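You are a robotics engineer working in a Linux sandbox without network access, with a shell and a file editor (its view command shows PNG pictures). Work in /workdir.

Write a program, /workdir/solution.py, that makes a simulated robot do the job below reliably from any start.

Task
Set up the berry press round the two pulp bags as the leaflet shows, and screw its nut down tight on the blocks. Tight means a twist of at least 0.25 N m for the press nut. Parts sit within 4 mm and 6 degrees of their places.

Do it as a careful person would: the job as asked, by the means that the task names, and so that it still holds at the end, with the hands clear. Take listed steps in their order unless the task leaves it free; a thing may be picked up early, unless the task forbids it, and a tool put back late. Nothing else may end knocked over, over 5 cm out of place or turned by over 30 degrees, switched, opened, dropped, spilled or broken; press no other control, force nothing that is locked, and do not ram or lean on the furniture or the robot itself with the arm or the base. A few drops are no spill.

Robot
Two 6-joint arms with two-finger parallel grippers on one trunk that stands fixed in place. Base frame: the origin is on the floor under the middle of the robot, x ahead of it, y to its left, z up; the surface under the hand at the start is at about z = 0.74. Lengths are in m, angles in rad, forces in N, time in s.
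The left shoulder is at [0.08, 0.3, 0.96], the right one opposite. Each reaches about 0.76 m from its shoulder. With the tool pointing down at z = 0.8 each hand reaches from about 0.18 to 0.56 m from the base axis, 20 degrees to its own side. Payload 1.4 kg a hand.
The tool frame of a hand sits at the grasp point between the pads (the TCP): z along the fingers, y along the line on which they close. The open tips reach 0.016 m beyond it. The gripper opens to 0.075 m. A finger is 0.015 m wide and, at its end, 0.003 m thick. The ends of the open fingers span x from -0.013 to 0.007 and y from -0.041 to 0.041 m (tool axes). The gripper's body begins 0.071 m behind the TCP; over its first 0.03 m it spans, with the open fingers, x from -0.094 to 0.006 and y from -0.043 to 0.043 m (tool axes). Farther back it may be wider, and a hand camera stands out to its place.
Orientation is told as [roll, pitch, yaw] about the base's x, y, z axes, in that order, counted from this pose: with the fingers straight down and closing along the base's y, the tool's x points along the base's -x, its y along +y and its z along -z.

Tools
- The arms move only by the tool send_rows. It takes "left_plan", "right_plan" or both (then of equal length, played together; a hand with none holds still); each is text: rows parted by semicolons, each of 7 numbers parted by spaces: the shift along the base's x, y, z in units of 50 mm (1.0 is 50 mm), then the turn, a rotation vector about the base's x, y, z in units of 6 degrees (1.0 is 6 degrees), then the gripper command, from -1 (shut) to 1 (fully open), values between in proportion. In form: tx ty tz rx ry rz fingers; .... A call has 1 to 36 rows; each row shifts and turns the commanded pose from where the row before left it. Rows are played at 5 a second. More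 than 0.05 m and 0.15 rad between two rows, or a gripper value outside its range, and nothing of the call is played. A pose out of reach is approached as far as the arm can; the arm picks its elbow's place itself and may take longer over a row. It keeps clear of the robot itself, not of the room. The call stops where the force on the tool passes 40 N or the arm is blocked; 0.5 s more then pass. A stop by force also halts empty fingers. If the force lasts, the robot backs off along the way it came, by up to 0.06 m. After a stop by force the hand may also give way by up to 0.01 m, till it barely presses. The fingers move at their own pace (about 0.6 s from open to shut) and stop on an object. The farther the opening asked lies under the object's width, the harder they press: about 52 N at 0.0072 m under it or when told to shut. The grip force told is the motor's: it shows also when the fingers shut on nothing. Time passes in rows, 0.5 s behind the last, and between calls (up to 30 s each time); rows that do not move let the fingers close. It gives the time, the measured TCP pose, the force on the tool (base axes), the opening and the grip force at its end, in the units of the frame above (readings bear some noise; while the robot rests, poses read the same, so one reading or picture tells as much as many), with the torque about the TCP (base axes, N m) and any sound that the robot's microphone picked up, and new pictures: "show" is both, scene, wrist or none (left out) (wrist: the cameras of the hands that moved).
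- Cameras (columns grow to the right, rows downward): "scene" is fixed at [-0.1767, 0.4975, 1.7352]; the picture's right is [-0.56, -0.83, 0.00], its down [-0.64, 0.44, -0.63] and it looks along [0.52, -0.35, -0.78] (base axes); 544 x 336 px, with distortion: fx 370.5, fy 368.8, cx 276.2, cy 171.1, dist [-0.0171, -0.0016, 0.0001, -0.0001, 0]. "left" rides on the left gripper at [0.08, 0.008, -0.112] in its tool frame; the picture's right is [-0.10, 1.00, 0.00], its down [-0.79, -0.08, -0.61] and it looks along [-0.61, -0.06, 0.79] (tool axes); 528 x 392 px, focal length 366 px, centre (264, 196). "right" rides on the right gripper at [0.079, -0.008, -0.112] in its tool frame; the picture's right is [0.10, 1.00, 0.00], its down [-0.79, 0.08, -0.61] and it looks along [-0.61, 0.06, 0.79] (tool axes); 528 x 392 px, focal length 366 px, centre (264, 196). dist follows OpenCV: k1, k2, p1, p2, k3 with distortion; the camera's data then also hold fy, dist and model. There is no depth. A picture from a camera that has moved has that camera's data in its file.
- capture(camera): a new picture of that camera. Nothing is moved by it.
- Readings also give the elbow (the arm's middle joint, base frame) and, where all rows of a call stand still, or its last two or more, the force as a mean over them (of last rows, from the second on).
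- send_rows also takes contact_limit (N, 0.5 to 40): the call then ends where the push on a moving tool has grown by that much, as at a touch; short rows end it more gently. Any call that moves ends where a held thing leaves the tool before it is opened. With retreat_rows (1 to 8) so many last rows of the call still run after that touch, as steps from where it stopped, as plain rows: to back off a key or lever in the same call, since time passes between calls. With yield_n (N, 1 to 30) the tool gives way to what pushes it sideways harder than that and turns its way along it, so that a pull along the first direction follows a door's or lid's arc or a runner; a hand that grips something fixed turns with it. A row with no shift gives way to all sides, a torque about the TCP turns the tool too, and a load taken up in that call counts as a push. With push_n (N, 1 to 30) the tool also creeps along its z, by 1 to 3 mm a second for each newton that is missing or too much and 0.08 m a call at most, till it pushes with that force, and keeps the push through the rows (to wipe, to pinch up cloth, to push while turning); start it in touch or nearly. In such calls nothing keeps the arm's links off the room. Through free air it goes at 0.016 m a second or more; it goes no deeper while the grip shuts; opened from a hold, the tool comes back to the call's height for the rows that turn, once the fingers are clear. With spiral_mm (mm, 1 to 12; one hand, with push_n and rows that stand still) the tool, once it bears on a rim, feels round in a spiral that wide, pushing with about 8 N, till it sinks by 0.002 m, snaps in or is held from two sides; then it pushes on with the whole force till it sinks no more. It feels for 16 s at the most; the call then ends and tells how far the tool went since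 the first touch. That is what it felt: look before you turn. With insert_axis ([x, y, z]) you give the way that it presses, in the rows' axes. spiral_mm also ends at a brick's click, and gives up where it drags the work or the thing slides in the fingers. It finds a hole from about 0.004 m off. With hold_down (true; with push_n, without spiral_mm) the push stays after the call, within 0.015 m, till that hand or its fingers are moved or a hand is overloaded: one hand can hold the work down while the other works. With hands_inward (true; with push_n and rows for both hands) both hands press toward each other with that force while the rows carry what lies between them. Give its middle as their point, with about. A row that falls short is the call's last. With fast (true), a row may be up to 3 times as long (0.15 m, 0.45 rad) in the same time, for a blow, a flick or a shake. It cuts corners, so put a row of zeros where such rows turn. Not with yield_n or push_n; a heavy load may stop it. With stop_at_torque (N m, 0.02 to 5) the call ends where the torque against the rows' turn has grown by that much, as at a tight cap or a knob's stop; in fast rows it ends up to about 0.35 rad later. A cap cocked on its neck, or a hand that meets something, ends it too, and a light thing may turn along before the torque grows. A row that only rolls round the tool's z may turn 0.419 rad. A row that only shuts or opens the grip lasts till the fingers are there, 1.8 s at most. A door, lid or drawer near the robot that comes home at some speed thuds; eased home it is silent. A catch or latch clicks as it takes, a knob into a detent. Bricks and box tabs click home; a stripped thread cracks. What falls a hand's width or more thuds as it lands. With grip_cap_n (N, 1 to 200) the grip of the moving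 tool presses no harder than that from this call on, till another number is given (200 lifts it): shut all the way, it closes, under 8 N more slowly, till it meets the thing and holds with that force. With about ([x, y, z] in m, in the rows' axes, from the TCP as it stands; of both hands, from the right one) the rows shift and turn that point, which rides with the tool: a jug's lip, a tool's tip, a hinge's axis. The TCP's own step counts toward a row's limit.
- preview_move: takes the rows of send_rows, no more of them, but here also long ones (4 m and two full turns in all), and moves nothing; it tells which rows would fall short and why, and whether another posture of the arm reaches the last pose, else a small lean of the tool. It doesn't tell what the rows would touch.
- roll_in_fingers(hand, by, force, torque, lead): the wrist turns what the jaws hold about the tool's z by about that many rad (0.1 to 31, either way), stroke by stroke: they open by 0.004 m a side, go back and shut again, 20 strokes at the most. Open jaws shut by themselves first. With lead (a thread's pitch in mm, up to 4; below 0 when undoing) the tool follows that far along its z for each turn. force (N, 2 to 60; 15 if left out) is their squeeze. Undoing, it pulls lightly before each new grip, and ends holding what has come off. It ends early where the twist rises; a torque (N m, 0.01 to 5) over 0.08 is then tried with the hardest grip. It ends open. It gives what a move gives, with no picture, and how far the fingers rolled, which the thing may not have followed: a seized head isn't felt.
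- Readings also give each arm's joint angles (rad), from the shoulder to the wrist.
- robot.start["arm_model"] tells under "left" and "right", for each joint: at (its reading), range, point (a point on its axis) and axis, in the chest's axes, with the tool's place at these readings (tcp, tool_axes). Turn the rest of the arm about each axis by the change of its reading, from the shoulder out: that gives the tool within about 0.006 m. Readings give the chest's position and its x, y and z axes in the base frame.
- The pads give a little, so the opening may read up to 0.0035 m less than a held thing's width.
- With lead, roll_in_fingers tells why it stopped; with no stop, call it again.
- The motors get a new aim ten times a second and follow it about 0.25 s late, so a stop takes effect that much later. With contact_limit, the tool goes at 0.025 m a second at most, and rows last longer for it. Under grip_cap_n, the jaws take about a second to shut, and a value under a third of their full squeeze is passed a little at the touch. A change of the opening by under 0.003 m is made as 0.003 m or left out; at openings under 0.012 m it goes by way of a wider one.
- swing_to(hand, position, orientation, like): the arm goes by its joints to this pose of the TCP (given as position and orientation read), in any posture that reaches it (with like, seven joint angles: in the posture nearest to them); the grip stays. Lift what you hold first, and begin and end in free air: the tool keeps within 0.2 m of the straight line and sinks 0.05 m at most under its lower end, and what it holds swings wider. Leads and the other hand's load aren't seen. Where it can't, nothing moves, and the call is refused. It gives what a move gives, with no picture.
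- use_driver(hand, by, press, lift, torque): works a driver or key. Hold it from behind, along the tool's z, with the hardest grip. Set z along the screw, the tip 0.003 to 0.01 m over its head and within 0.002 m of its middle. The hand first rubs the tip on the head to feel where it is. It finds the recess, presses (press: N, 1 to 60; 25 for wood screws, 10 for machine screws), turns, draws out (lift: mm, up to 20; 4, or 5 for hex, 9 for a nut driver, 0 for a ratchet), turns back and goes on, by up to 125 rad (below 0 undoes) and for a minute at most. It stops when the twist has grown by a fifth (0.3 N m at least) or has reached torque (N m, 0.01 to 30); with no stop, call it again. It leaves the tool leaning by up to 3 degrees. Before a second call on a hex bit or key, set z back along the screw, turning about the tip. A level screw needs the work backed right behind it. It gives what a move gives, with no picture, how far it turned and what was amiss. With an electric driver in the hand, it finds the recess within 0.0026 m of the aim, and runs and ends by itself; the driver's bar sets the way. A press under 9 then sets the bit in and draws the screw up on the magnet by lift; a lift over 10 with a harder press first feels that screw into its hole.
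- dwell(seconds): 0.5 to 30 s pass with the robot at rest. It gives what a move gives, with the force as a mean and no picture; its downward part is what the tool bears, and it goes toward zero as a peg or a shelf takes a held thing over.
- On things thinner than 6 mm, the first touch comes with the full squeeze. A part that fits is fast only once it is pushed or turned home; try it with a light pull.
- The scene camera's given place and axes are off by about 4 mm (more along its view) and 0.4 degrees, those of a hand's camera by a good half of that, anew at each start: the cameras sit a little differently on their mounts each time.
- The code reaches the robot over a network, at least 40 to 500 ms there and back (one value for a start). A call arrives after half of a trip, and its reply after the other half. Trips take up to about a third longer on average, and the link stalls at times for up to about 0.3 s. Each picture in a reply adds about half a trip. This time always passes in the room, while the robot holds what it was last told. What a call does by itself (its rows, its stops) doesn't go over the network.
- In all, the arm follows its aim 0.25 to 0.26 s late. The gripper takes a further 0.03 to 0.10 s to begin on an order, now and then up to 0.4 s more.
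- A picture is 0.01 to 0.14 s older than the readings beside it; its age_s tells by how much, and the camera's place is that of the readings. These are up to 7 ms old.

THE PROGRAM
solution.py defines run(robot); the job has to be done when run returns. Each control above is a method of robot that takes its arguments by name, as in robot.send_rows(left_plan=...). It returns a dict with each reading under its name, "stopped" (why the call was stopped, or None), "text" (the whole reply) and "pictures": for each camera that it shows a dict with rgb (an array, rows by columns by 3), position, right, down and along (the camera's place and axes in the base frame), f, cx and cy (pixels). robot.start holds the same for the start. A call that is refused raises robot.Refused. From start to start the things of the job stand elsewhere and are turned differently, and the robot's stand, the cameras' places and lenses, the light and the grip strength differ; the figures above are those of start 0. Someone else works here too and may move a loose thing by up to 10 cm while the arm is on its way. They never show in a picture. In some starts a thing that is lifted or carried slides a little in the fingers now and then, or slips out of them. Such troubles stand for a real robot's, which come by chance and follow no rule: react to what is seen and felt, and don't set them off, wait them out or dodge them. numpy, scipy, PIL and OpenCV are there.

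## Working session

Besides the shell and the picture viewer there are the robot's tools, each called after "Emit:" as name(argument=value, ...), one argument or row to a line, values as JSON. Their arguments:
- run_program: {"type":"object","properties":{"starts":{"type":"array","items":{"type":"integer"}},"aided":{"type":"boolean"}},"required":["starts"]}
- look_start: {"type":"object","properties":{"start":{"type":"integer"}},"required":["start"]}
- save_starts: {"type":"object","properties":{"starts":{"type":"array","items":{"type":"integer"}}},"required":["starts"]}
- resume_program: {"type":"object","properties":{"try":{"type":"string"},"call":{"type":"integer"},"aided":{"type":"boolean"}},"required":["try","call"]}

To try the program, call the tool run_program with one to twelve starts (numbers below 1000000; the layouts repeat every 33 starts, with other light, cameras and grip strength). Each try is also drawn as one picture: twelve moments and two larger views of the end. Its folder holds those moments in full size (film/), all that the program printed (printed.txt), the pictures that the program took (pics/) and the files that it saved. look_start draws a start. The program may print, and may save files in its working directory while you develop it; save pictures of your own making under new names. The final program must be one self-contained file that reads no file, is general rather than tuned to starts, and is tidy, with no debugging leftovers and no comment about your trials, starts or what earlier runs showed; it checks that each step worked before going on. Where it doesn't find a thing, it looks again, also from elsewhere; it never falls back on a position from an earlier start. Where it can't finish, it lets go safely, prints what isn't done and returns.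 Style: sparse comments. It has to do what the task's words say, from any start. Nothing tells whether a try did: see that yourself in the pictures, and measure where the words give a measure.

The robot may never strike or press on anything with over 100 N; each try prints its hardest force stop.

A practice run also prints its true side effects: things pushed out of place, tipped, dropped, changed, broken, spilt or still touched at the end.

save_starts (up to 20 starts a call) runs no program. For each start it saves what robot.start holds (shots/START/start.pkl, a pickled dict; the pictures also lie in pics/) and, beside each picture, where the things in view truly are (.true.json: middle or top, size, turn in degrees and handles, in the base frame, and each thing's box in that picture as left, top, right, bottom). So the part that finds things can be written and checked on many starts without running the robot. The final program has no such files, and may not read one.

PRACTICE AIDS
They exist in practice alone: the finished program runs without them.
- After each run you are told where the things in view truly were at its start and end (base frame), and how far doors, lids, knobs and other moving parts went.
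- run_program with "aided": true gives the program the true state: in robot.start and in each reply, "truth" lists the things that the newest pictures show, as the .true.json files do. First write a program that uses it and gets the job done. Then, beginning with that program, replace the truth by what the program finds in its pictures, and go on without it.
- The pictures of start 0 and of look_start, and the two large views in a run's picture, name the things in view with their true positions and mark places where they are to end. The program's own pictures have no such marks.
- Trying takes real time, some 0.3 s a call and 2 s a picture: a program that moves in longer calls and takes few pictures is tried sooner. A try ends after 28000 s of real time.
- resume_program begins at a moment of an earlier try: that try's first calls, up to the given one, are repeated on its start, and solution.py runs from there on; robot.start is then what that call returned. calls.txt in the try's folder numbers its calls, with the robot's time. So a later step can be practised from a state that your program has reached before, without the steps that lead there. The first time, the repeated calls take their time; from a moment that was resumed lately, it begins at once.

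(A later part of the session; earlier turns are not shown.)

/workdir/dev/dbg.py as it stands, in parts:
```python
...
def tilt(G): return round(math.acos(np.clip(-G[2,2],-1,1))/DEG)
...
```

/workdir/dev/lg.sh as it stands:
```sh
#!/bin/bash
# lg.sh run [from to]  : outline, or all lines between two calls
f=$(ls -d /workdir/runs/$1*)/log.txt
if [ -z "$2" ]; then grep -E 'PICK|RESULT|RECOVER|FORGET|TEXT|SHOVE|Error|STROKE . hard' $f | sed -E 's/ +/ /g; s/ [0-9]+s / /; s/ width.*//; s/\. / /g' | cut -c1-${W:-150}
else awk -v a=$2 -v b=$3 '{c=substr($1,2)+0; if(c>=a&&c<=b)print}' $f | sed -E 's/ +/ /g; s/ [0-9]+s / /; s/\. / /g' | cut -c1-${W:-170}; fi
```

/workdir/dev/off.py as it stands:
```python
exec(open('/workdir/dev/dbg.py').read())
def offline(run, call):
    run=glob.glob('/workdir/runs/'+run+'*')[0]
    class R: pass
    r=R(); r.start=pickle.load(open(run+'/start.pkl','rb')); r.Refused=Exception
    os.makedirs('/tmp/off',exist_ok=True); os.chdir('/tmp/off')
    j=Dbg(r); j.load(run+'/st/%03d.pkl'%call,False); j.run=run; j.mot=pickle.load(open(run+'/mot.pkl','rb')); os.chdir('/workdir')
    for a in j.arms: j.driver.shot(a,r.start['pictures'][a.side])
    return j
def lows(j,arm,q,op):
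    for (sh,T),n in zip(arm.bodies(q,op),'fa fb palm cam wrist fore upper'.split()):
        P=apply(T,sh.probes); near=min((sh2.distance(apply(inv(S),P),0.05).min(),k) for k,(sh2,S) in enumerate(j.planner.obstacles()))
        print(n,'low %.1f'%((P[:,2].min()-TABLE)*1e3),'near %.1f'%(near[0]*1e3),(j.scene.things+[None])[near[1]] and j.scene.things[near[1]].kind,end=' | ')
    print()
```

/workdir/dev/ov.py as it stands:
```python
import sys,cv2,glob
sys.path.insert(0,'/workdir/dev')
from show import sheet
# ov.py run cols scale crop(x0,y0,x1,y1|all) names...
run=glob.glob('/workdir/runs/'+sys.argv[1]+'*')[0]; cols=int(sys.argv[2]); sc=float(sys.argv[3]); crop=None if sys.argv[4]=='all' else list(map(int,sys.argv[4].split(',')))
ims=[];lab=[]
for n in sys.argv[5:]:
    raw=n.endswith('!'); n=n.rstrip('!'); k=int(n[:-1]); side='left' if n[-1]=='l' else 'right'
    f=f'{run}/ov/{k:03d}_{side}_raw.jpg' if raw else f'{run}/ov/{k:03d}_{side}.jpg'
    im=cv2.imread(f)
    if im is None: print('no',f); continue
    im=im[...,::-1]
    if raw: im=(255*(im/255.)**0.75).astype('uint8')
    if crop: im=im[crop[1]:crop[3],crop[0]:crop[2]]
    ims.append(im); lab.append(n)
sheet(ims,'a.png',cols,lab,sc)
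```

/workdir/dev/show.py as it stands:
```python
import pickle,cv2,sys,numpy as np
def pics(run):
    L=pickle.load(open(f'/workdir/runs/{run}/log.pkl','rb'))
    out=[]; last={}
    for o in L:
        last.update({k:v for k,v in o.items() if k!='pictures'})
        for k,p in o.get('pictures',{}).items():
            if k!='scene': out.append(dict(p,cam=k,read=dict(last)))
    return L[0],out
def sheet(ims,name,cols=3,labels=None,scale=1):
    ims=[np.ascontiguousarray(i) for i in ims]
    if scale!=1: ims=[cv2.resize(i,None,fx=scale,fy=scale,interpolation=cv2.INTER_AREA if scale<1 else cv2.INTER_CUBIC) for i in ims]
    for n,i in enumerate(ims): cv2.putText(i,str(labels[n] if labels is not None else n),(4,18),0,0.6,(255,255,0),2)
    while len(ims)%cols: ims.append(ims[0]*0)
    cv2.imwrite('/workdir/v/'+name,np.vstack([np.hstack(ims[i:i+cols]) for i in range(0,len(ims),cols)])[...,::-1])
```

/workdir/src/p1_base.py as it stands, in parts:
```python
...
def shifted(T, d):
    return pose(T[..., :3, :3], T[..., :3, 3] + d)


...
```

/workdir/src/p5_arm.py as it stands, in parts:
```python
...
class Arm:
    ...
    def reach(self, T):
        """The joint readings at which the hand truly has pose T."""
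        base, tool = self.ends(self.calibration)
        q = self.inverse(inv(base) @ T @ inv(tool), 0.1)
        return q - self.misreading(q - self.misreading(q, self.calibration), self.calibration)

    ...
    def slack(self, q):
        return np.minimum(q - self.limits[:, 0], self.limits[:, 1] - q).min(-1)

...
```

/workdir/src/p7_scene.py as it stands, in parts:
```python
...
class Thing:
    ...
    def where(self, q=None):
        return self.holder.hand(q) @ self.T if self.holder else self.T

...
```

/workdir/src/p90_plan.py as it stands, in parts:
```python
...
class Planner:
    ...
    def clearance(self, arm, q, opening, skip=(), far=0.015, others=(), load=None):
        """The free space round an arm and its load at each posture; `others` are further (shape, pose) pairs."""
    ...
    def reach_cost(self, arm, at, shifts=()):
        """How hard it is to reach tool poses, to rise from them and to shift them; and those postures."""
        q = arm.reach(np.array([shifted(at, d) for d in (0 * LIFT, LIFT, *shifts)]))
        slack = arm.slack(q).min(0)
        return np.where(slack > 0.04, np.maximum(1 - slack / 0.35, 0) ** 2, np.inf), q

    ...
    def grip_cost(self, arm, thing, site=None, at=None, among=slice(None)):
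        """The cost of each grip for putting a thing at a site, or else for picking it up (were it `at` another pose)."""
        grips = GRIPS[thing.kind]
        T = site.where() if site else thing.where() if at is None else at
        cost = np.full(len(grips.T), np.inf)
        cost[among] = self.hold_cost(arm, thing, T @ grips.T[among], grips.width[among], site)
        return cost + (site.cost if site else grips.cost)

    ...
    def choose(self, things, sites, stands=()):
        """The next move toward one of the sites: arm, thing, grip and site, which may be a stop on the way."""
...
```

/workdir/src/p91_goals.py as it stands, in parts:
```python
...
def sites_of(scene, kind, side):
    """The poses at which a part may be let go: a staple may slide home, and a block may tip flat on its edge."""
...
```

```bash
cd /workdir; dev/lg.sh 023_start64 | sed -n '4,60p'; dev/lg.sh 023_start37 | grep -A3 -B1 -E 'FORGET|staple'; dev/lg.sh 023_start35 | head -24
```

```text
c27 PICK bag(644,-262,771 y37 l0) right grip [36 -6 51.] tilt 42
c47 RESULT bag [-0.0 0.7 0.7|0.9 1.6 -1.3] misfit 87.46
c47 PICK bag(452,-442,772 y85 l1) right grip [35 26 50.] tilt 49
c65 RESULT bag [-1.3 1.7 0.3|1.0 0.9 -1.3] misfit 0.37
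c65 PICK half(508,-347,787 y-173 l0) right grip [ 69 -16 98.] tilt 21
c71 TEXT ['stopped in row 8 (right hand): the held thing left the tool; the commanded pose is now the measured one']
c71 FORGET half(534,-250,886 y-135 l3)
c71 RECOVER the half slipped from the right hand
c78 PICK half(548,-239,788 y-107 l2) right grip [ 69 -16 98.] tilt 21
c94 RESULT half [1.0 -0.9 -0.2|-0.4 -0.1 0.3] misfit 0.31
c94 PICK half(552,323,788 y61 l0) left grip [ 70 -11 98.] tilt 35
c112 RESULT half [0.5 1.2 0.4|-0.1 -0.2 -0.2] misfit 0.35
c112 PICK staple(388,-238,766 y101 l0) right grip [ 0 4 49.] tilt 42
c120 RECOVER the staple can't be put down with this grip
c139 RECOVER the staple can't be put down with this grip
c155 FORGET staple(457,-69,865 y90 l0)
c155 RECOVER the staple can't be put down with this grip
c163 PICK staple(375,-173,766 y101 l0) right grip [ 0 4 49.] tilt 42
c182 RESULT staple [-2.1 1.4 -3.5|-0.3 -1.1 0.9] misfit 0.81
c182 PICK staple(619,-68,858 y91 l0) right grip [ 0 -0 49.] tilt 42
c184 FORGET staple(618,-70,858 y90 l0)
c184 RECOVER the staple is not where it was
c191 PICK board(386,308,758 y-16 l0) right grip [ 34 -13 33.] tilt 56
c208 RESULT board [1.0 -0.3 -0.2|-0.2 0.2 -0.6] misfit 0.19
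c208 PICK board(374,100,758 y107 l0) left grip [34 22 34.] tilt 49
c226 RESULT board [2.0 -0.6 -0.1|-0.1 -0.3 -0.0] misfit 0.52
c226 PICK block(361,-375,753 y-109 l0) right grip [34 0 26.] tilt 35
c245 RESULT block [3.0 1.2 -0.1|-0.0 -1.6 -1.6] misfit 0.73
c245 PICK block(452,-521,753 y148 l0) right grip [29 0 28.] tilt 42
c265 RESULT block [2.1 0.2 0.1|-0.1 -1.6 0.1] misfit 0.45
c265 PICK nut(370,-20,758 y156 l0) right grip [ 2 0 27.] tilt 35
c271 TEXT ['heard: thud', 'stopped in row 9 (right hand): the held thing left the tool; the commanded pose is now the measured one']
c271 FORGET nut(383,-20,994 y158 l0)
c271 RECOVER the nut slipped from the right hand
c278 PICK nut(397,-8,758 y44 l0) right grip [-2 0 27.] tilt 35
c294 RESULT nut [-0.3 0.4 -0.5|0.2 -0.0 0.1] misfit 0.12
c390 STROKE r hard True play 0.16 nut(537,-70,927 y-16 l0) F [9, 10, 10, 12, 14, 16, 17]
c99 RESULT half [0.9 0.2 -0.1|-0.3 0.0 0.3] misfit 0.29
c99 PICK staple(387,-254,766 y-72 l1) right grip [ 0 0 49.] tilt 35
c122 RESULT staple [-1.5 0.1 -3.8|0.7 -1.2 -0.6] misfit 0.56
c122 PICK staple(369,-191,766 y-74 l0) right grip [ 0 -7 49.] tilt 14
c141 RESULT staple [0.2 0.9 -5.0|0.5 -1.8 -0.1] misfit 0.31
c141 PICK board(389,312,758 y-154 l0) left grip [ 34 -22 34.] tilt 49
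c161 RESULT board [1.1 -0.3 0.0|-0.1 -0.4 -0.1] misfit 0.24
c161 PICK board(421,132,758 y-164 l0) left grip [34 -5 34.] tilt 0
--
c233 PICK nut(314,-62,758 y-41 l0) right grip [ 3 0 28.] tilt 21
c235 FORGET nut(314,-62,758 y-41 l0)
c235 RECOVER the nut is not where it was
c243 PICK nut(294,-101,758 y141 l0) right grip [ 3 0 28.] tilt 21
c259 RESULT nut [0.0 -0.1 -0.7|0.1 -0.2 0.1] misfit 0.01
c0 RECOVER 
c6 PICK bag(533,-213,771 y114 l0) right grip [34 34 50.] tilt 49
c23 RESULT bag [-0.1 0.4 0.2|1.1 0.3 -0.4] misfit 0.24
c23 PICK bag(630,167,771 y68 l0) left grip [36 3 52.] tilt 28
c40 RESULT bag [-0.8 0.8 1.2|0.2 0.5 0.6] misfit 51.76
c40 PICK bag(400,-98,772 y3 l0) right grip [ 34 -34 59.] tilt 49
c59 RESULT bag [-4.0 0.3 -0.3|-1.6 1.1 -0.4] misfit 0.97
c59 PICK bag(596,-58,817 y-90 l1) right grip [ 34 -34 59.] tilt 49
c80 RESULT bag [-0.4 -2.3 -1.0|-2.2 -0.1 -1.3] misfit 0.42
c80 PICK half(600,334,788 y28 l0) left grip [69 16 97.] tilt 42
c97 RESULT half [0.1 -0.8 0.2|0.0 -0.1 -0.1] misfit 0.20
c97 PICK half(729,-118,787 y87 l0) right grip [69 16 96.] tilt 56
c113 RESULT half [-0.3 -1.6 0.5|0.2 0.1 0.3] misfit 43.65
c113 PICK half(484,-189,788 y37 l0) right grip [ 58 -41 97.] tilt 42
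c135 RESULT half [-0.3 0.3 -0.1|-0.3 -0.0 0.0] misfit 0.16
c135 SHOVE staple(401,-270,766 y96 l1)
c135 SHOVED False staple(401,-270,766 y96 l1)
c135 SHOVE staple(393,-204,766 y96 l1)
c135 SHOVED False staple(393,-204,766 y96 l1)
c135 RECOVER no way to move a staple was found
c143 SHOVE staple(401,-270,766 y96 l1)
c143 SHOVED False staple(401,-270,766 y96 l1)
c143 SHOVE staple(393,-204,766 y96 l1)
c143 SHOVED False staple(393,-204,766 y96 l1)
```

```bash
cd /workdir; cat > dev/t12.py <<'E'
exec(open('/workdir/dev/off.py').read())
j=offline('023_start35',135); st=j.scene.of('staple')[0]; G=GRIPS['staple']; print(j.scene.things[0].T[:3,3], j.arms[0].lengths, j.arms[0].wrist, j.arms[0].limits.T)
for site in sites_of(j.scene,'staple',1)[::2]:
  for arm in j.arms[1:]:
    tools=site.where()@G.T
    c,q=j.planner.reach_cost(arm,tools,site.entry); sl=arm.slack(q)
    for k in np.flatnonzero((sl[0]>-0.1)&(tools[:,0,2]>0)&(tools[:,2,0]<0)&(np.abs(G.T[:,1,3])<0.0035)&(G.T[:,2,3]>0.0465)):
        if sl[:,k].min()>-0.12:
            print(arm.side[0],site.cost,tilt(tools[k]),(G.T[k,:3,3]*1e3).round(),sl[:,k].round(2),q[0,k].round(2),'clear',j.planner.clearance(arm,q[:,k],np.full(4,0.0416),[st]).round(4)*1e3)
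E
python3 dev/t12.py
```

```text
[ 0.599 -0.022  0.74 ] (np.float64(0.020000000000000004), np.float64(0.2640419284886399), np.float64(0.2522903486065212), np.float64(0.07400838605028189)) [-0.044 -0.    -0.166] [[-2.583 -1.536  0.39  -1.536  0.25  -2.059]
 [ 3.019  2.059  3.054  1.536  2.892  2.059]]
r 0.0 56 [ 0. -1. 47.] [-0.05 -0.05 -0.05 -0.05] [0.51 1.32 0.34 0.61 1.98 0.28] clear [ 0.7 15.  15.  11.8]
r 0.0 49 [ 0. -0. 48.] [-0.05 -0.05 -0.05 -0.05] [0.49 1.29 0.34 0.76 1.93 0.31] clear [ 0.5 13.9 10.9  2.8]
r 0.0 42 [ 0. -0. 49.] [-0.05 -0.05 -0.05 -0.05] [0.48 1.27 0.34 0.9  1.88 0.34] clear [0.4 0.7 1.  0.5]
r 0.0 35 [ 0. -0. 49.] [-0.05 -0.05 -0.05 -0.05] [0.46 1.26 0.34 1.02 1.83 0.36] clear [0.3 1.3 0.5 0.5]
r 0.0 28 [ 0. -1. 50.] [-0.05 -0.05 -0.05 -0.05] [0.45 1.25 0.34 1.14 1.77 0.37] clear [0.3 1.8 0.6 0.3]
r 0.0 21 [ 0. -1. 50.] [-0.05 -0.05 -0.05 -0.05] [0.44 1.26 0.34 1.25 1.72 0.38] clear [0.5 8.7 8.5 5.3]
r 0.0 14 [ 0. -1. 49.] [-0.05 -0.05 -0.05 -0.05] [0.42 1.26 0.34 1.36 1.66 0.38] clear [0.3 0.9 0.8 0.5]
r 0.0 7 [ 0. -1. 49.] [-0.05 -0.05 -0.05 -0.05] [0.41 1.28 0.34 1.46 1.61 0.37] clear [ 0.3 10.2  7.4  2.3]
r 0.0 56 [ 0.  3. 47.] [ 0.04 -0.05 -0.05 -0.05] [0.51 1.27 0.43 0.56 1.98 0.28] clear [ 0.5 15.  15.  11.7]
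r 0.0 28 [ 0.  3. 50.] [-0.05 -0.05 -0.05 -0.05] [0.45 1.25 0.34 1.14 1.77 0.37] clear [0.2 2.4 0.4 0.6]
r 0.0 21 [ 0.  3. 50.] [-0.05 -0.05 -0.05 -0.05] [0.44 1.26 0.34 1.25 1.72 0.38] clear [0.7 9.  8.2 4.6]
r 0.0 14 [ 0.  3. 49.] [-0.05 -0.05 -0.05 -0.05] [0.43 1.26 0.34 1.36 1.67 0.38] clear [0.3 0.6 0.6 0.6]
r 0.0 7 [ 0.  3. 49.] [-0.05 -0.05 -0.05 -0.05] [0.42 1.27 0.34 1.46 1.61 0.38] clear [ 0.5 10.6  7.6  2.4]
r 0.8 56 [ 0. -1. 47.] [-0.05 -0.05 -0.05 -0.05] [0.51 1.31 0.34 0.62 1.98 0.28] clear [ 1.6 15.  15.  11.8]
r 0.8 49 [ 0. -0. 48.] [-0.05 -0.05 -0.05 -0.05] [0.49 1.28 0.34 0.77 1.93 0.31] clear [ 0.5 15.  10.9  2.8]
r 0.8 42 [ 0. -0. 49.] [-0.05 -0.05 -0.05 -0.05] [0.48 1.26 0.34 0.91 1.88 0.34] clear [0.3 1.5 1.  0.5]
r 0.8 35 [ 0. -0. 49.] [-0.05 -0.05 -0.05 -0.05] [0.46 1.25 0.34 1.03 1.83 0.36] clear [0.3 2.9 0.5 0.5]
r 0.8 28 [ 0. -1. 50.] [-0.05 -0.05 -0.05 -0.05] [0.45 1.25 0.34 1.15 1.77 0.37] clear [0.3 5.7 0.6 0.3]
r 0.8 21 [ 0. -1. 50.] [-0.05 -0.05 -0.05 -0.05] [0.44 1.25 0.34 1.26 1.72 0.38] clear [1.4 8.7 8.5 5.3]
r 0.8 14 [ 0. -1. 49.] [-0.05 -0.05 -0.05 -0.05] [0.42 1.26 0.34 1.36 1.66 0.38] clear [0.3 0.4 0.8 0.5]
r 0.8 7 [ 0. -1. 49.] [-0.05 -0.05 -0.05 -0.05] [0.41 1.27 0.34 1.46 1.61 0.37] clear [ 0.2 13.2  7.4  2.3]
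r 0.8 56 [ 0.  3. 47.] [-0.01 -0.05 -0.05 -0.05] [0.51 1.29 0.38 0.6  1.98 0.28] clear [ 2.4 15.  15.  11.7]
r 0.8 28 [ 0.  3. 50.] [-0.05 -0.05 -0.05 -0.05] [0.45 1.24 0.34 1.15 1.77 0.37] clear [0.3 6.6 0.4 0.6]
r 0.8 21 [ 0.  3. 50.] [-0.05 -0.05 -0.05 -0.05] [0.44 1.25 0.34 1.26 1.72 0.38] clear [0.6 8.9 8.2 4.6]
r 0.8 14 [ 0.  3. 49.] [-0.05 -0.05 -0.05 -0.05] [0.43 1.25 0.34 1.37 1.67 0.38] clear [0.2 0.4 0.6 0.6]
r 0.8 7 [ 0.  3. 49.] [-0.05 -0.05 -0.05 -0.05] [0.42 1.27 0.34 1.47 1.61 0.38] clear [ 0.3 13.5  7.6  2.4]
r 2.0 56 [ 0. -1. 47.] [-0.05 -0.05 -0.05 -0.05] [0.51 1.29 0.34 0.63 1.98 0.28] clear [ 8.3 15.  15.  11.8]
r 2.0 49 [ 0. -0. 48.] [-0.05 -0.05 -0.05 -0.05] [0.49 1.27 0.34 0.78 1.93 0.31] clear [ 0.8 15.  10.9  2.8]
r 2.0 42 [ 0. -0. 49.] [-0.05 -0.05 -0.05 -0.05] [0.48 1.25 0.34 0.92 1.88 0.34] clear [0.2 1.6 1.  0.5]
r 2.0 35 [ 0. -0. 49.] [-0.05 -0.05 -0.05 -0.05] [0.46 1.24 0.34 1.04 1.83 0.36] clear [0.6 5.6 0.5 0.5]
r 2.0 28 [ 0. -1. 50.] [-0.05 -0.05 -0.05 -0.05] [0.45 1.23 0.34 1.16 1.77 0.37] clear [ 0.2 10.7  0.6  0.3]
r 2.0 21 [ 0. -1. 50.] [-0.05 -0.05 -0.05 -0.05] [0.44 1.24 0.34 1.27 1.72 0.38] clear [0.2 8.4 8.5 5.3]
r 2.0 14 [ 0. -1. 49.] [-0.05 -0.05 -0.05 -0.05] [0.42 1.25 0.34 1.37 1.66 0.38] clear [0.6 0.7 0.8 0.5]
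r 2.0 7 [ 0. -1. 49.] [-0.05 -0.05 -0.05 -0.05] [0.41 1.26 0.34 1.47 1.61 0.37] clear [ 0.4 15.   7.4  2.3]
r 2.0 56 [ 0.  3. 47.] [-0.05 -0.05 -0.05 -0.05] [0.51 1.29 0.34 0.64 1.98 0.28] clear [ 8.2 15.  15.  11.7]
r 2.0 28 [ 0.  3. 50.] [-0.05 -0.05 -0.05 -0.05] [0.45 1.23 0.34 1.16 1.77 0.37] clear [ 0.3 11.6  0.4  0.6]
r 2.0 21 [ 0.  3. 50.] [-0.05 -0.05 -0.05 -0.05] [0.44 1.24 0.34 1.27 1.72 0.38] clear [1.1 8.7 8.2 4.6]
r 2.0 14 [ 0.  3. 49.] [-0.05 -0.05 -0.05 -0.05] [0.43 1.24 0.34 1.38 1.67 0.38] clear [0.5 1.3 0.5 0.6]
r 2.0 7 [ 0.  3. 49.] [-0.05 -0.05 -0.05 -0.05] [0.41 1.26 0.34 1.48 1.61 0.38] clear [ 0.5 15.   7.6  2.4]
```

```bash
cd /workdir; cat dev/layouts.py; cat dev/t4.py; ls dev/*.pkl dev/*.json dev/*.npy 2>/dev/null
```

```text
from lib import *
out={}
for s in range(33):
    st=pickle.load(open(f'/workdir/shots/{s}/start.pkl','rb'))
    tr={}
    for f in glob.glob(f'/workdir/shots/{s}/pics/*.true.json'):
        j=json.load(open(f)); j=j if isinstance(j,list) else j.get('things',j)
        for t in j: tr[t['name'],tuple(t['centre'])]=t
    p=st['pictures']['scene']; rgb=p['rgb'].astype(float); t=tones(p['rgb'])
    m=((t[...,0]>0.62)&(t[...,1]<0.22)&(t[...,1]>-0.25)).astype(np.uint8)
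    m=cv2.morphologyEx(m,cv2.MORPH_CLOSE,np.ones((5,5)))
    v,u=np.nonzero(m); eye=camera_pose(p)
    ray=np.c_[(u-p['cx'])/p['f'],(v-p['cy'])/p['f'],np.ones(len(u))]@eye[:3,:3].T
    P=eye[:3,3]+ray*((0.785-eye[2,3])/ray[:,2:])
    P=P[(abs(P[:,1])<0.3)&(P[:,0]>0.3)&(P[:,0]<0.75)]
    best=max(((x,y) for x in np.arange(0.39,0.66,0.01) for y in np.arange(-0.22,0.22,0.01)),key=lambda c:(norm(P[:,:2]-c)<0.105).sum()-2*((norm(P[:,:2]-c)>0.11)&(norm(P[:,:2]-c)<0.13)).sum()-0.001*((P[:,:2].mean(0)-c)**2).sum())
    things=[t for t in tr.values() if t['name'] in KIND]
    out[s]=dict(press=np.array(best),things=things)
    d=lambda k:' '.join('%.2f,%.2f,%d'%(*t['centre'][:2],t['yaw']) for t in things if KIND[t['name']]==k)
    print(s,np.round(best,2),len(things),'bag',d('bag'),'|half',d('half'),'|hold',d('holder'),'|brd',d('board'),'|blk',d('block'),'|nut',d('nut'))
pickle.dump(out,open('/workdir/dev/layouts.pkl','wb'))
from lib import *
L=pickle.load(open('/workdir/dev/layouts.pkl','rb'))
PARK=np.array([0.2, -0.08, 1.71, 1.36, 1.75, 0.61])
KNOWN={0:(.49,.03),4:(.49,-.07),2:(.59,-.02),32:(.54,.13),7:(.44,-.07),11:(.54,.03),12:(.49,-.12),20:(.49,.03),26:(.54,-.07)}
def build(s):
    st=pickle.load(open(f'/workdir/shots/{s}/start.pkl','rb'))
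    arms=[Arm(st,x) for x in SIDES]; sc=Scene(arms)
    for a in arms: a.q=PARK if a.sign>0 else PARK*[-1,1,1,1,-1,-1]+[0,0,0,0,math.pi,0]
    px,py=np.round((L[s]['press']-(0.49,0.03))/0.05)*0.05+(0.49,0.03)
    pr=sc.add('press',flat(px,py,TABLE),STANDING); sc.table=np.array([(0.2,-0.65),(0.95,0.62)])
    for t in L[s]['things']:
        k=KIND[t['name']]; T=flat(*t['centre'][:2],t['foot_top_z'][0],t['yaw']*DEG)@pose(p=-SHAPES[k].centre*(1,1,0))
        sc.add(k,T,STANDING)
    C=np.array([(px+a,py+b) for a in(-.05,0,.05) for b in(-.05,0,.05)]); C=C[np.argsort(norm(C-L[s]['press']))]
    d=apart(pr.shape,flat(*C.T,TABLE),[(t.shape,t.T) for t in sc.things[1:]],0.01)
    pr.T=flat(*KNOWN.get(s,C[np.argmax(d>0.006)]),TABLE)
    return sc
def tilt(G): return round(math.acos(-G[2,2])/DEG)
if __name__=='__main__':
  for s in map(int,sys.argv[1:]):
    sc=build(s); pl=Planner(sc); out=[]; t0=time.time()
    for kind in PLACES:
        sides=[1,-1]
        while sides:
            things=[t for t in sc.of(kind) if not t.placed]
            if not things: out.append(kind+' none'); break
            use=sides if kind in('bag','half','board') else sides[:1]
            S={x:sd for sd in use for x in sites_of(sc,kind,sd)}
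            m=pl.choose(things,list(S),stands_of(sc) if kind=='staple' else None)
            if m is None and kind!='staple' and out[-1:]!=['x']:
                t1=time.time(); r=pl.shove(things[0])
                if r: out.append('SHOVE%s(%d,%.0fmm,tilt%d,%.0fs)'%(r[0].side[0],wrap(yaw_of(r[2])-yaw_of(things[0].T))/DEG,norm(r[1][-1,:3,3]-r[1][0,:3,3])*1e3,tilt(r[1][0]),time.time()-t1)); things[0].T=r[2]
                if r and len(out)<25: continue
            if m is None:
                can=[np.isfinite(pl.grip_cost(a,t)).sum() for t in things for a in sc.arms]
                out.append('%s FAIL%s'%(kind.upper(),[int(c) for c in can])); t=things[0]; t.T=place_of(sc,kind,sides.pop(0)); t.placed=True; continue
            arm,t,g,site=m; G=GRIPS[kind].T[g]
            out.append('%s%s%s%d'%(kind[:3],('+%.1f'%site.cost if site.cost else '') if site.side else '~',arm.side[0].upper(),tilt(G)))
            t.T=site.where()
            if site.side: t.placed=True; t.T=place_of(sc,kind,S[site]); sides.remove(S[site])
            if len(out)>40: break
    print(s,sc.things[0].T[:2,3],' '.join(out),'%.0fs'%(time.time()-t0),flush=True)
dev/ba.pkl
dev/ba2.pkl
dev/layouts.pkl
```

```bash
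cd /workdir; dev/lg.sh 023_start64 112 156 | grep -vE 'trial|move' | cut -c1-130; python3 dev/ov.py 023_start64 4 0.62 all 118r 120l 124r 125l 126r 126l 128r 128l 138r 138l 155r 155l
```

```text
c112 see lr half n559 e0.62 c0.81 [0.2 -0.0 -0.1|-0.1 0.1 -0.1] 
c112 RESULT half [0.5 1.2 0.4|-0.1 -0.2 -0.2] misfit 0.35
c112 PICK staple(388,-238,766 y101 l0) right grip [ 0 4 49.] tilt 42 width 33.6
c114 see r staple n68 e0.86 c0.89 [-0.0 0.4 -0.0|0.0 -0.0 0.3] 
c116 see r staple n70 e0.70 c0.85 [0.2 -0.1 -0.0|-0.0 -0.0 0.1] 
c118 see r staple n119 e0.70 c0.91 [0.6 0.4 4.8|-2.8 9.1 -1.1] 
c118 PUT staple 1 [ 0.621 -0.07 0.839] cost 0.0
c119 see r staple n32 e0.73 c0.88 [-0.3 -0.0 1.2|-0.4 1.2 -0.1] 
c120 see l staple n49 e0.27 c0.77 [-0.0 0.0 0.0|-0.0 0.0 0.0] 
c120 RECOVER the staple can't be put down with this grip
c121 PUT staple None [ 0.454 -0.07 0.84 ] cost 0.0
c122 see r staple n119 e0.66 c0.94 [1.1 0.2 -1.0|0.9 2.6 -0.4] 
c123 see l staple n47 e0.30 c0.11 [0.1 -0.0 -0.4|0.1 -0.4 0.1] BAD:staple
c125 see rl staple n126 e0.68 c0.95 [0.2 0.1 -0.3|0.6 0.7 -0.0] 
c130 see rl staple n90 e0.72 c0.94 [0.6 -0.1 -0.8|0.5 0.8 0.1] 
c132 see rl staple n125 e0.65 c0.95 [0.2 -0.1 -0.4|0.5 0.3 0.3] 
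c134 see rl staple n92 e0.73 c0.94 [0.4 -0.0 -0.7|0.4 0.8 0.1] 
c136 see rl staple n127 e0.63 c0.95 [0.2 -0.0 -0.4|0.6 0.1 0.4] 
c139 see rl staple n90 e0.74 c0.94 [-0.4 -0.1 0.2|0.4 -1.2 0.1] 
c139 RECOVER the staple can't be put down with this grip
c140 PUT staple None [ 0.454 -0.07 0.84 ] cost 0.0
c141 see r staple n125 e0.66 c0.95 [-0.2 0.1 0.7|0.1 0.1 0.2] 
c142 see l staple n42 e0.25 c0.13 [0.0 -0.0 -0.0|0.0 0.0 0.0] BAD:staple
c144 see rl staple n124 e0.64 c0.95 [-0.4 0.0 0.8|0.0 -1.4 0.1] 
c148 see rl staple n86 e0.77 c0.94 [0.6 -0.1 -0.9|0.2 2.0 0.1] 
c151 let go
c155 see rl staple n86 e0.21 c0.57 [0.0 0.0 0.0|0.0 0.0 0.0] BAD:staple
c155 FORGET staple(457,-69,865 y90 l0)
c155 RECOVER the staple can't be put down with this grip
c155 SURVEY
no /workdir/runs/023_start64/ov/124_right.jpg
no /workdir/runs/023_start64/ov/126_right.jpg
no /workdir/runs/023_start64/ov/126_left.jpg
no /workdir/runs/023_start64/ov/128_right.jpg
no /workdir/runs/023_start64/ov/128_left.jpg
no /workdir/runs/023_start64/ov/138_right.jpg
no /workdir/runs/023_start64/ov/138_left.jpg[ WARN:0@0.011] global loadsave.cpp:275 findDecoder imread_('/workdir/runs/023_start64/ov/124_right.jpg'): can't open/read file: check file path/integrity
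[ WARN:0@0.012] global loadsave.cpp:275 findDecoder imread_('/workdir/runs/023_start64/ov/126_right.jpg'): can't open/read file: check file path/integrity
[ WARN:0@0.012] global loadsave.cpp:275 findDecoder imread_('/workdir/runs/023_start64/ov/126_left.jpg'): can't open/read file: check file path/integrity
[ WARN:0@0.013] global loadsave.cpp:275 findDecoder imread_('/workdir/runs/023_start64/ov/128_right.jpg'): can't open/read file: check file path/integrity
[ WARN:0@0.013] global loadsave.cpp:275 findDecoder imread_('/workdir/runs/023_start64/ov/128_left.jpg'): can't open/read file: check file path/integrity
[ WARN:0@0.013] global loadsave.cpp:275 findDecoder imread_('/workdir/runs/023_start64/ov/138_right.jpg'): can't open/read file: check file path/integrity
[ WARN:0@0.013] global loadsave.cpp:275 findDecoder imread_('/workdir/runs/023_start64/ov/138_left.jpg'): can't open/read file: check file path/integrity
```

View /workdir/v/a.png

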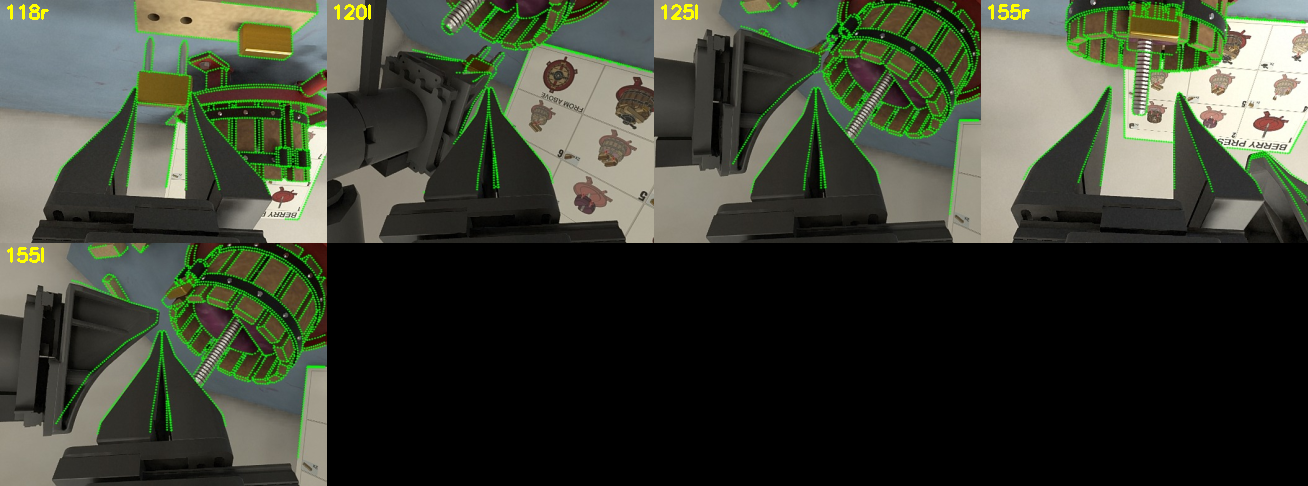

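```bash
cd /workdir; dev/lg.sh 023_start64 117 132 | grep -E 'move' | cut -c1-130; python3 dev/ov.py 023_start64 4 1.6 170,0,370,190 118r 118r! 125r 125r! 130r 130r! 155r 155r!; cp v/a.png v/b.png;  python3 dev/ov.py 023_start64 4 2.2 130,20,280,170 120l 120l! 125l 125l! 130l 130l! 155l 155l!; python3 -c "
import cv2,numpy as np
a=cv2.imread('/workdir/v/a.png');b=cv2.imread('/workdir/v/b.png'); cv2.imwrite('/workdir/v/a.png',np.vstack([b,a[:,:b.shape[1]]]))"
```

```text
c118 move r 4 [-1.5 -0.4 -0.3|0.1 -0.3 -0.1] F [ 0 -1 -5.] op 33.3
c119 move r 2 [-1.0 -1.7 1.5|0.1 0.2 0.4] F [-7 -4 -2.] op 33.3
c120 move l 1 [1.9 1.6 -1.6|0.2 -0.2 0.5] F [-7 4 -1.] op 0.0
c121 move r 4 [-0.0 -0.3 -1.6|-0.0 0.2 0.1] F [-2 -2 -3.] op 33.3
c122 move r 3 [-0.5 1.0 2.5|-0.1 -0.1 0.1] F [0 0 2.] op 33.3
c123 move l 1 [1.9 0.2 -0.6|-0.3 -0.3 0.0] F [ 0 -1 2.] op 0.0
c124 move r 4 [1.0 0.1 0.9|0.2 0.0 -0.1] F [-0 1 2.] op 33.3
c126 move r 4 [0.5 0.5 -1.8|-0.1 0.0 0.1] F [ 3 4 -1.] op 33.3
c127 move r 4 [-0.3 1.4 -1.3|-0.1 0.0 0.1] F [ 1 0 -3.] op 33.3
c128 move r 4 [0.8 0.1 -0.4|-0.0 -0.1 0.1] F [ 1 0 -4.] op 33.3
c129 move r 4 [3.2 1.1 4.1|0.2 -1.0 -0.4] F [0 0 2.] op 33.3
c131 move r 4 [0.2 -0.6 0.4|-0.0 -0.1 -0.4] F [ 1 0 -5.] op 33.3
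```

View /workdir/v/a.png

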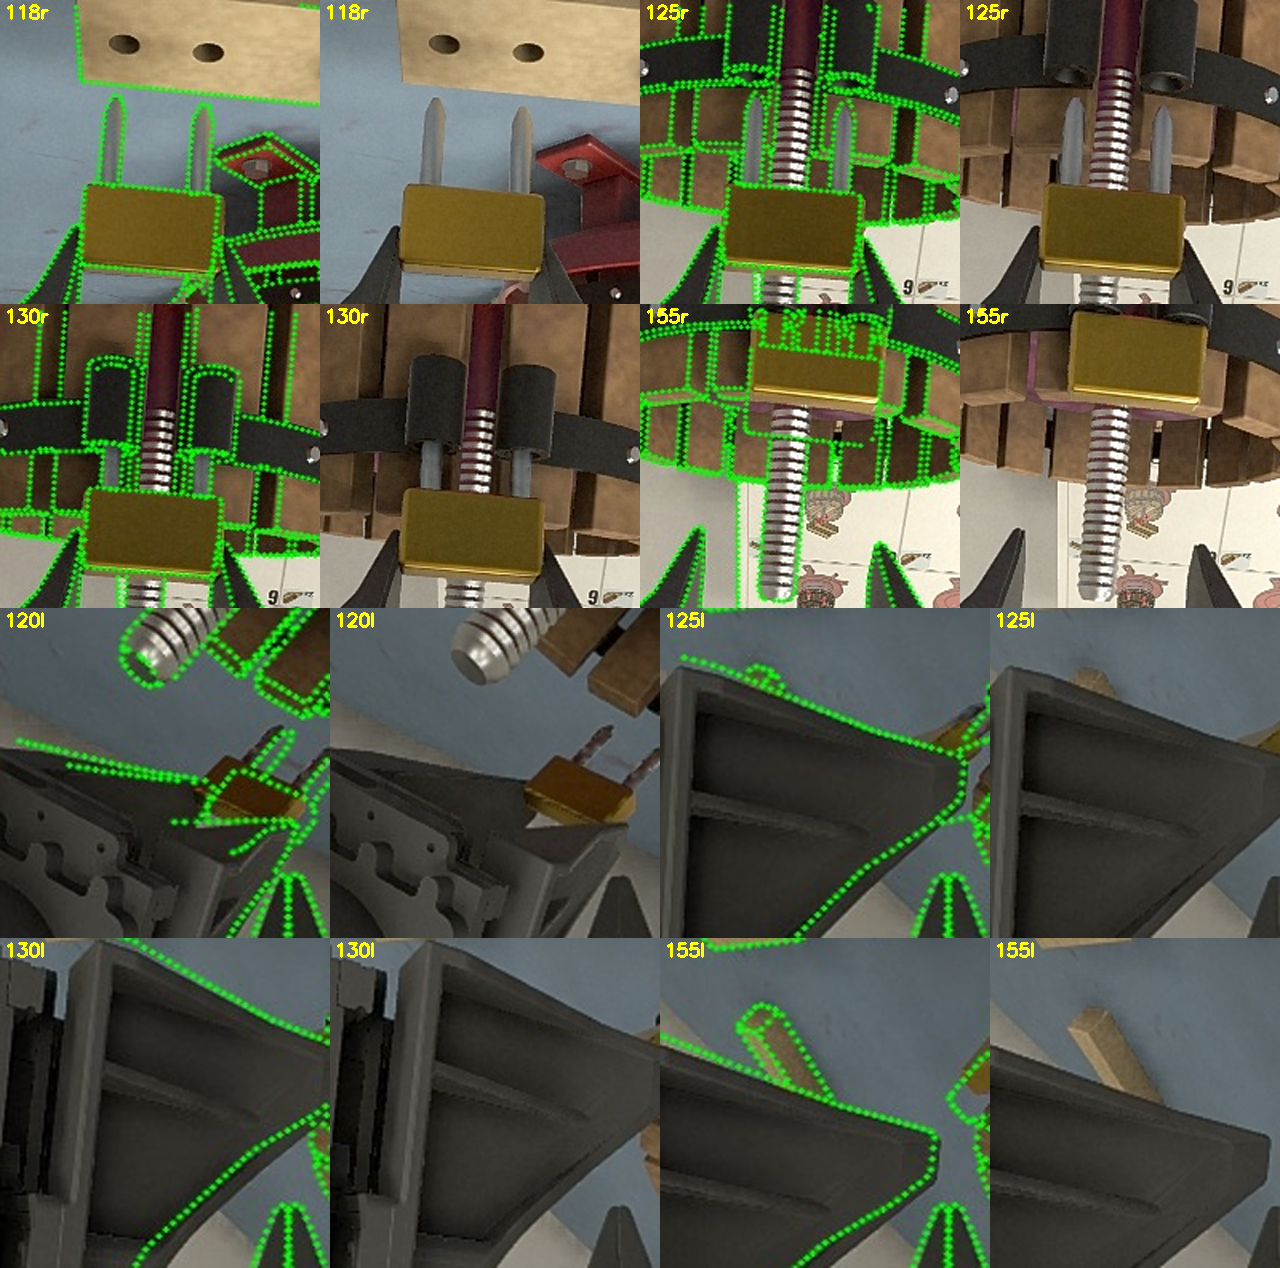

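```bash
cd /workdir; cat > dev/t12.py <<'E'
exec(open('/workdir/dev/off.py').read())
j=offline('023_start33',248); arm=j.arms[0]; nut=j.scene.of('nut')[0]
m=j.planner.choose([nut],sites_of(j.scene,'nut',1)); g=m[2]; G=GRIPS['nut']
T=nut.T@G.T[g]; q=arm.reach(np.array([shifted(T,h*MM*UP) for h in range(0,43,3)]))
for op in (0.0538,0.0448): print((j.planner.clearance(arm,q,np.full(len(q),op),[nut])*1e3).round(1))
for a in j.arms:
    c=j.planner.grip_cost(a,nut); p=np.min([j.planner.grip_cost(a,nut,s) for s in sites_of(j.scene,'nut',1)],0)
    for k in np.argsort(c+p)[:5]: print(a.side,tilt(G.T[k]),G.T[k,:3,3]*1e3,c[k].round(2),p[k].round(2))
E
python3 dev/t12.py; cat runs/023_*/log.txt | grep -o 'BAD:[a-z]*' | sort | uniq -c; grep -c ' see ' runs/023_*/log.txt;  python3 dev/ov.py 023_start33 2 2 60,40,380,240 251l 251l!
```

```text
[ 3.4  3.4  2.9  2.7  3.   2.6  2.7  3.3  4.2  6.3  8.2 10.  12.1 14.1 15. ]
[ 5.9  5.4  5.4  4.8  4.8  4.7  4.5  4.9  5.5  6.9  9.1 10.7 12.7 15.  15. ]
left 49 [-2.296  0.    26.135] 2.55 0.0
left 56 [-2.881  0.    31.146] 3.33 0.0
left 42 [-1.677  0.    26.883] 4.01 0.01
left 35 [-1.85  0.   33.38] 4.41 0.0
left 49 [-2.296  0.    32.135] 4.43 0.0
right 56 [-2.881  0.    31.146] 3.1 0.0
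right 42 [-1.677  0.    26.883] 4.01 0.01
right 49 [-2.296  0.    26.135] 4.23 0.0
right 49 [-2.296  0.    32.135] 4.4 0.0
right 42 [-1.677  0.    32.883] 4.5 0.0
      1 BAD:bag
      1 BAD:block
     22 BAD:half
      2 BAD:leaflet
      9 BAD:nut
     11 BAD:press
      4 BAD:staple
runs/023_start33/log.txt:129
runs/023_start35/log.txt:55
runs/023_start37/log.txt:122
runs/023_start64/log.txt:127
```

View /workdir/v/a.png

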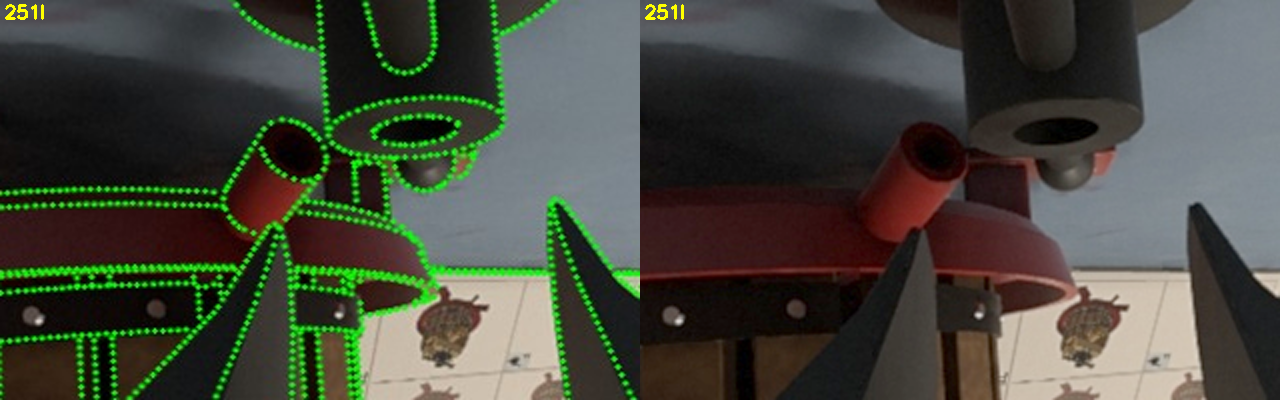

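```bash
cd /workdir; dev/lg.sh 023_start33 116 127 | cut -c1-110;  dev/lg.sh 023_start37 107 122 | grep -v move | cut -c1-110; dev/lg.sh 023_start64 168 182 | grep -v move | cut -c1-110; ls runs/023_start64/ov | grep -v raw | sed -n '/^17/p;/^18[0-2]/p' | tr '\n' ' '
```

```text
c116 move l 4 [-0.6 0.7 -4.3|0.5 0.3 -0.1] F [ 1 -2 -3.] op 33.5
c116 see l staple n120 e0.66 c0.91 [-0.1 -0.4 3.1|2.6 9.9 1.2] 
c116 PUT staple 1 [0.579 0.037 0.84 ] cost 0.0
c117 move l 2 [-0.5 1.7 -1.2|0.1 -0.1 0.2] F [ 7 -6 -1.] op 33.5
c117 see l staple n15 e0.72 c0.63 [0.7 -0.3 -2.2|-0.4 -1.0 -0.0] 
c118 move r 1 [0.2 0.6 1.5|0.1 -0.1 -0.2] F [-3 -1 1.] op 0.8
c118 see r staple n46 e0.64 c0.68 [0.4 0.3 -2.2|0.7 -4.3 -0.1] 
c119 move l 4 [-0.4 0.9 2.4|-0.2 -0.3 -0.1] F [-7 5 -1.] op 33.5
c120 see lr staple n44 e0.69 c0.71 [-0.3 0.0 0.1|0.1 -1.2 -0.1] 
c121 move l 4 [0.1 -0.1 1.0|-0.1 -0.2 -0.1] F [-9 5 -2.] op 33.5
c122 move l 4 [0.7 -1.4 1.9|-0.1 -0.2 -0.1] F [-0 0 2.] op 33.5
c123 see lr staple n14 e0.65 c0.64 [0.4 -0.1 -0.1|-0.0 -0.7 0.0] 
c123 let go
c124 move l 1 [0.1 -0.4 0.5|0.0 -0.0 -0.1] F [-7 5 -1.] op 33.5
c126 move l 4 [-0.9 -0.2 -3.1|0.2 0.4 -0.1] F [ 4 -2 -2.] op 42.4
c127 see lr staple n19 e0.66 c0.55 [-1.7 -1.2 -4.5|0.0 -1.3 -0.0] 
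c127 RESULT staple [-1.3 -2.7 -2.6|0.0 -2.1 -0.2] misfit 1.03
c127 PICK staple(578,34,859 y90 l1) left grip [ 0 -0 49.] tilt 42 width 33.6
c107 see r staple n121 e0.65 c0.83 [-1.2 0.1 0.8|0.4 2.6 0.4] 
c107 PUT staple 1 [ 0.57 -0.069 0.84 ] cost 0.0
c108 see r staple n111 e0.67 c0.79 [0.0 0.1 0.6|-1.0 1.4 -0.5] 
c109 see l staple n56 e0.68 c0.73 [0.9 -0.2 -1.8|-0.1 -0.0 -0.1] 
c111 see rl staple n44 e0.70 c0.56 [0.4 0.1 -0.6|-0.4 -0.2 -0.3] 
c115 see rl staple n18 e0.67 c0.51 [0.9 0.0 1.7|-0.1 1.2 0.2] 
c118 let go
c122 see rl staple n19 e0.71 c0.44 [-1.4 -0.0 -3.9|0.5 -0.9 -0.5] 
c122 RESULT staple [-1.5 0.1 -3.8|0.7 -1.2 -0.6] misfit 0.56
c122 PICK staple(369,-191,766 y-74 l0) right grip [ 0 -7 49.] tilt 14 width 33.6
c170 see r staple n120 e0.62 c0.91 [-0.4 0.3 3.7|-1.0 8.0 -1.0] 
c170 PUT staple 1 [ 0.621 -0.07 0.839] cost 0.0
c171 see r staple n33 e0.73 c0.89 [-0.9 -0.1 1.6|-1.2 0.8 -0.1] 
c172 see l staple n49 e0.29 c0.78 [0.7 0.0 -1.5|-0.0 -2.0 -0.1] 
c174 see rl staple n36 e0.69 c0.67 [1.8 -0.1 -5.3|0.0 -4.1 0.3] 
c178 see rl staple n10 e0.74 c0.51 [0.5 -0.0 -0.7|-0.1 -0.9 0.0] 
c178 let go
c182 see rl staple n18 e0.79 c0.46 [-1.1 0.8 -3.2|-0.1 -0.6 0.7] 
c182 RESULT staple [-2.1 1.4 -3.5|-0.3 -1.1 0.9] misfit 0.81
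c182 PICK staple(619,-68,858 y91 l0) right grip [ 0 -0 49.] tilt 42 width 33.6
170_right.jpg 171_right.jpg 172_left.jpg 174_left.jpg 174_right.jpg 178_left.jpg 178_right.jpg 182_left.jpg 182_right.jpg 
```

```bash
cd /workdir; python3 dev/ov.py 023_start64 3 0.85 all 170r 171r 172l 174r 174l 178l 182r 182l 184r
```

```text
(no output)
```

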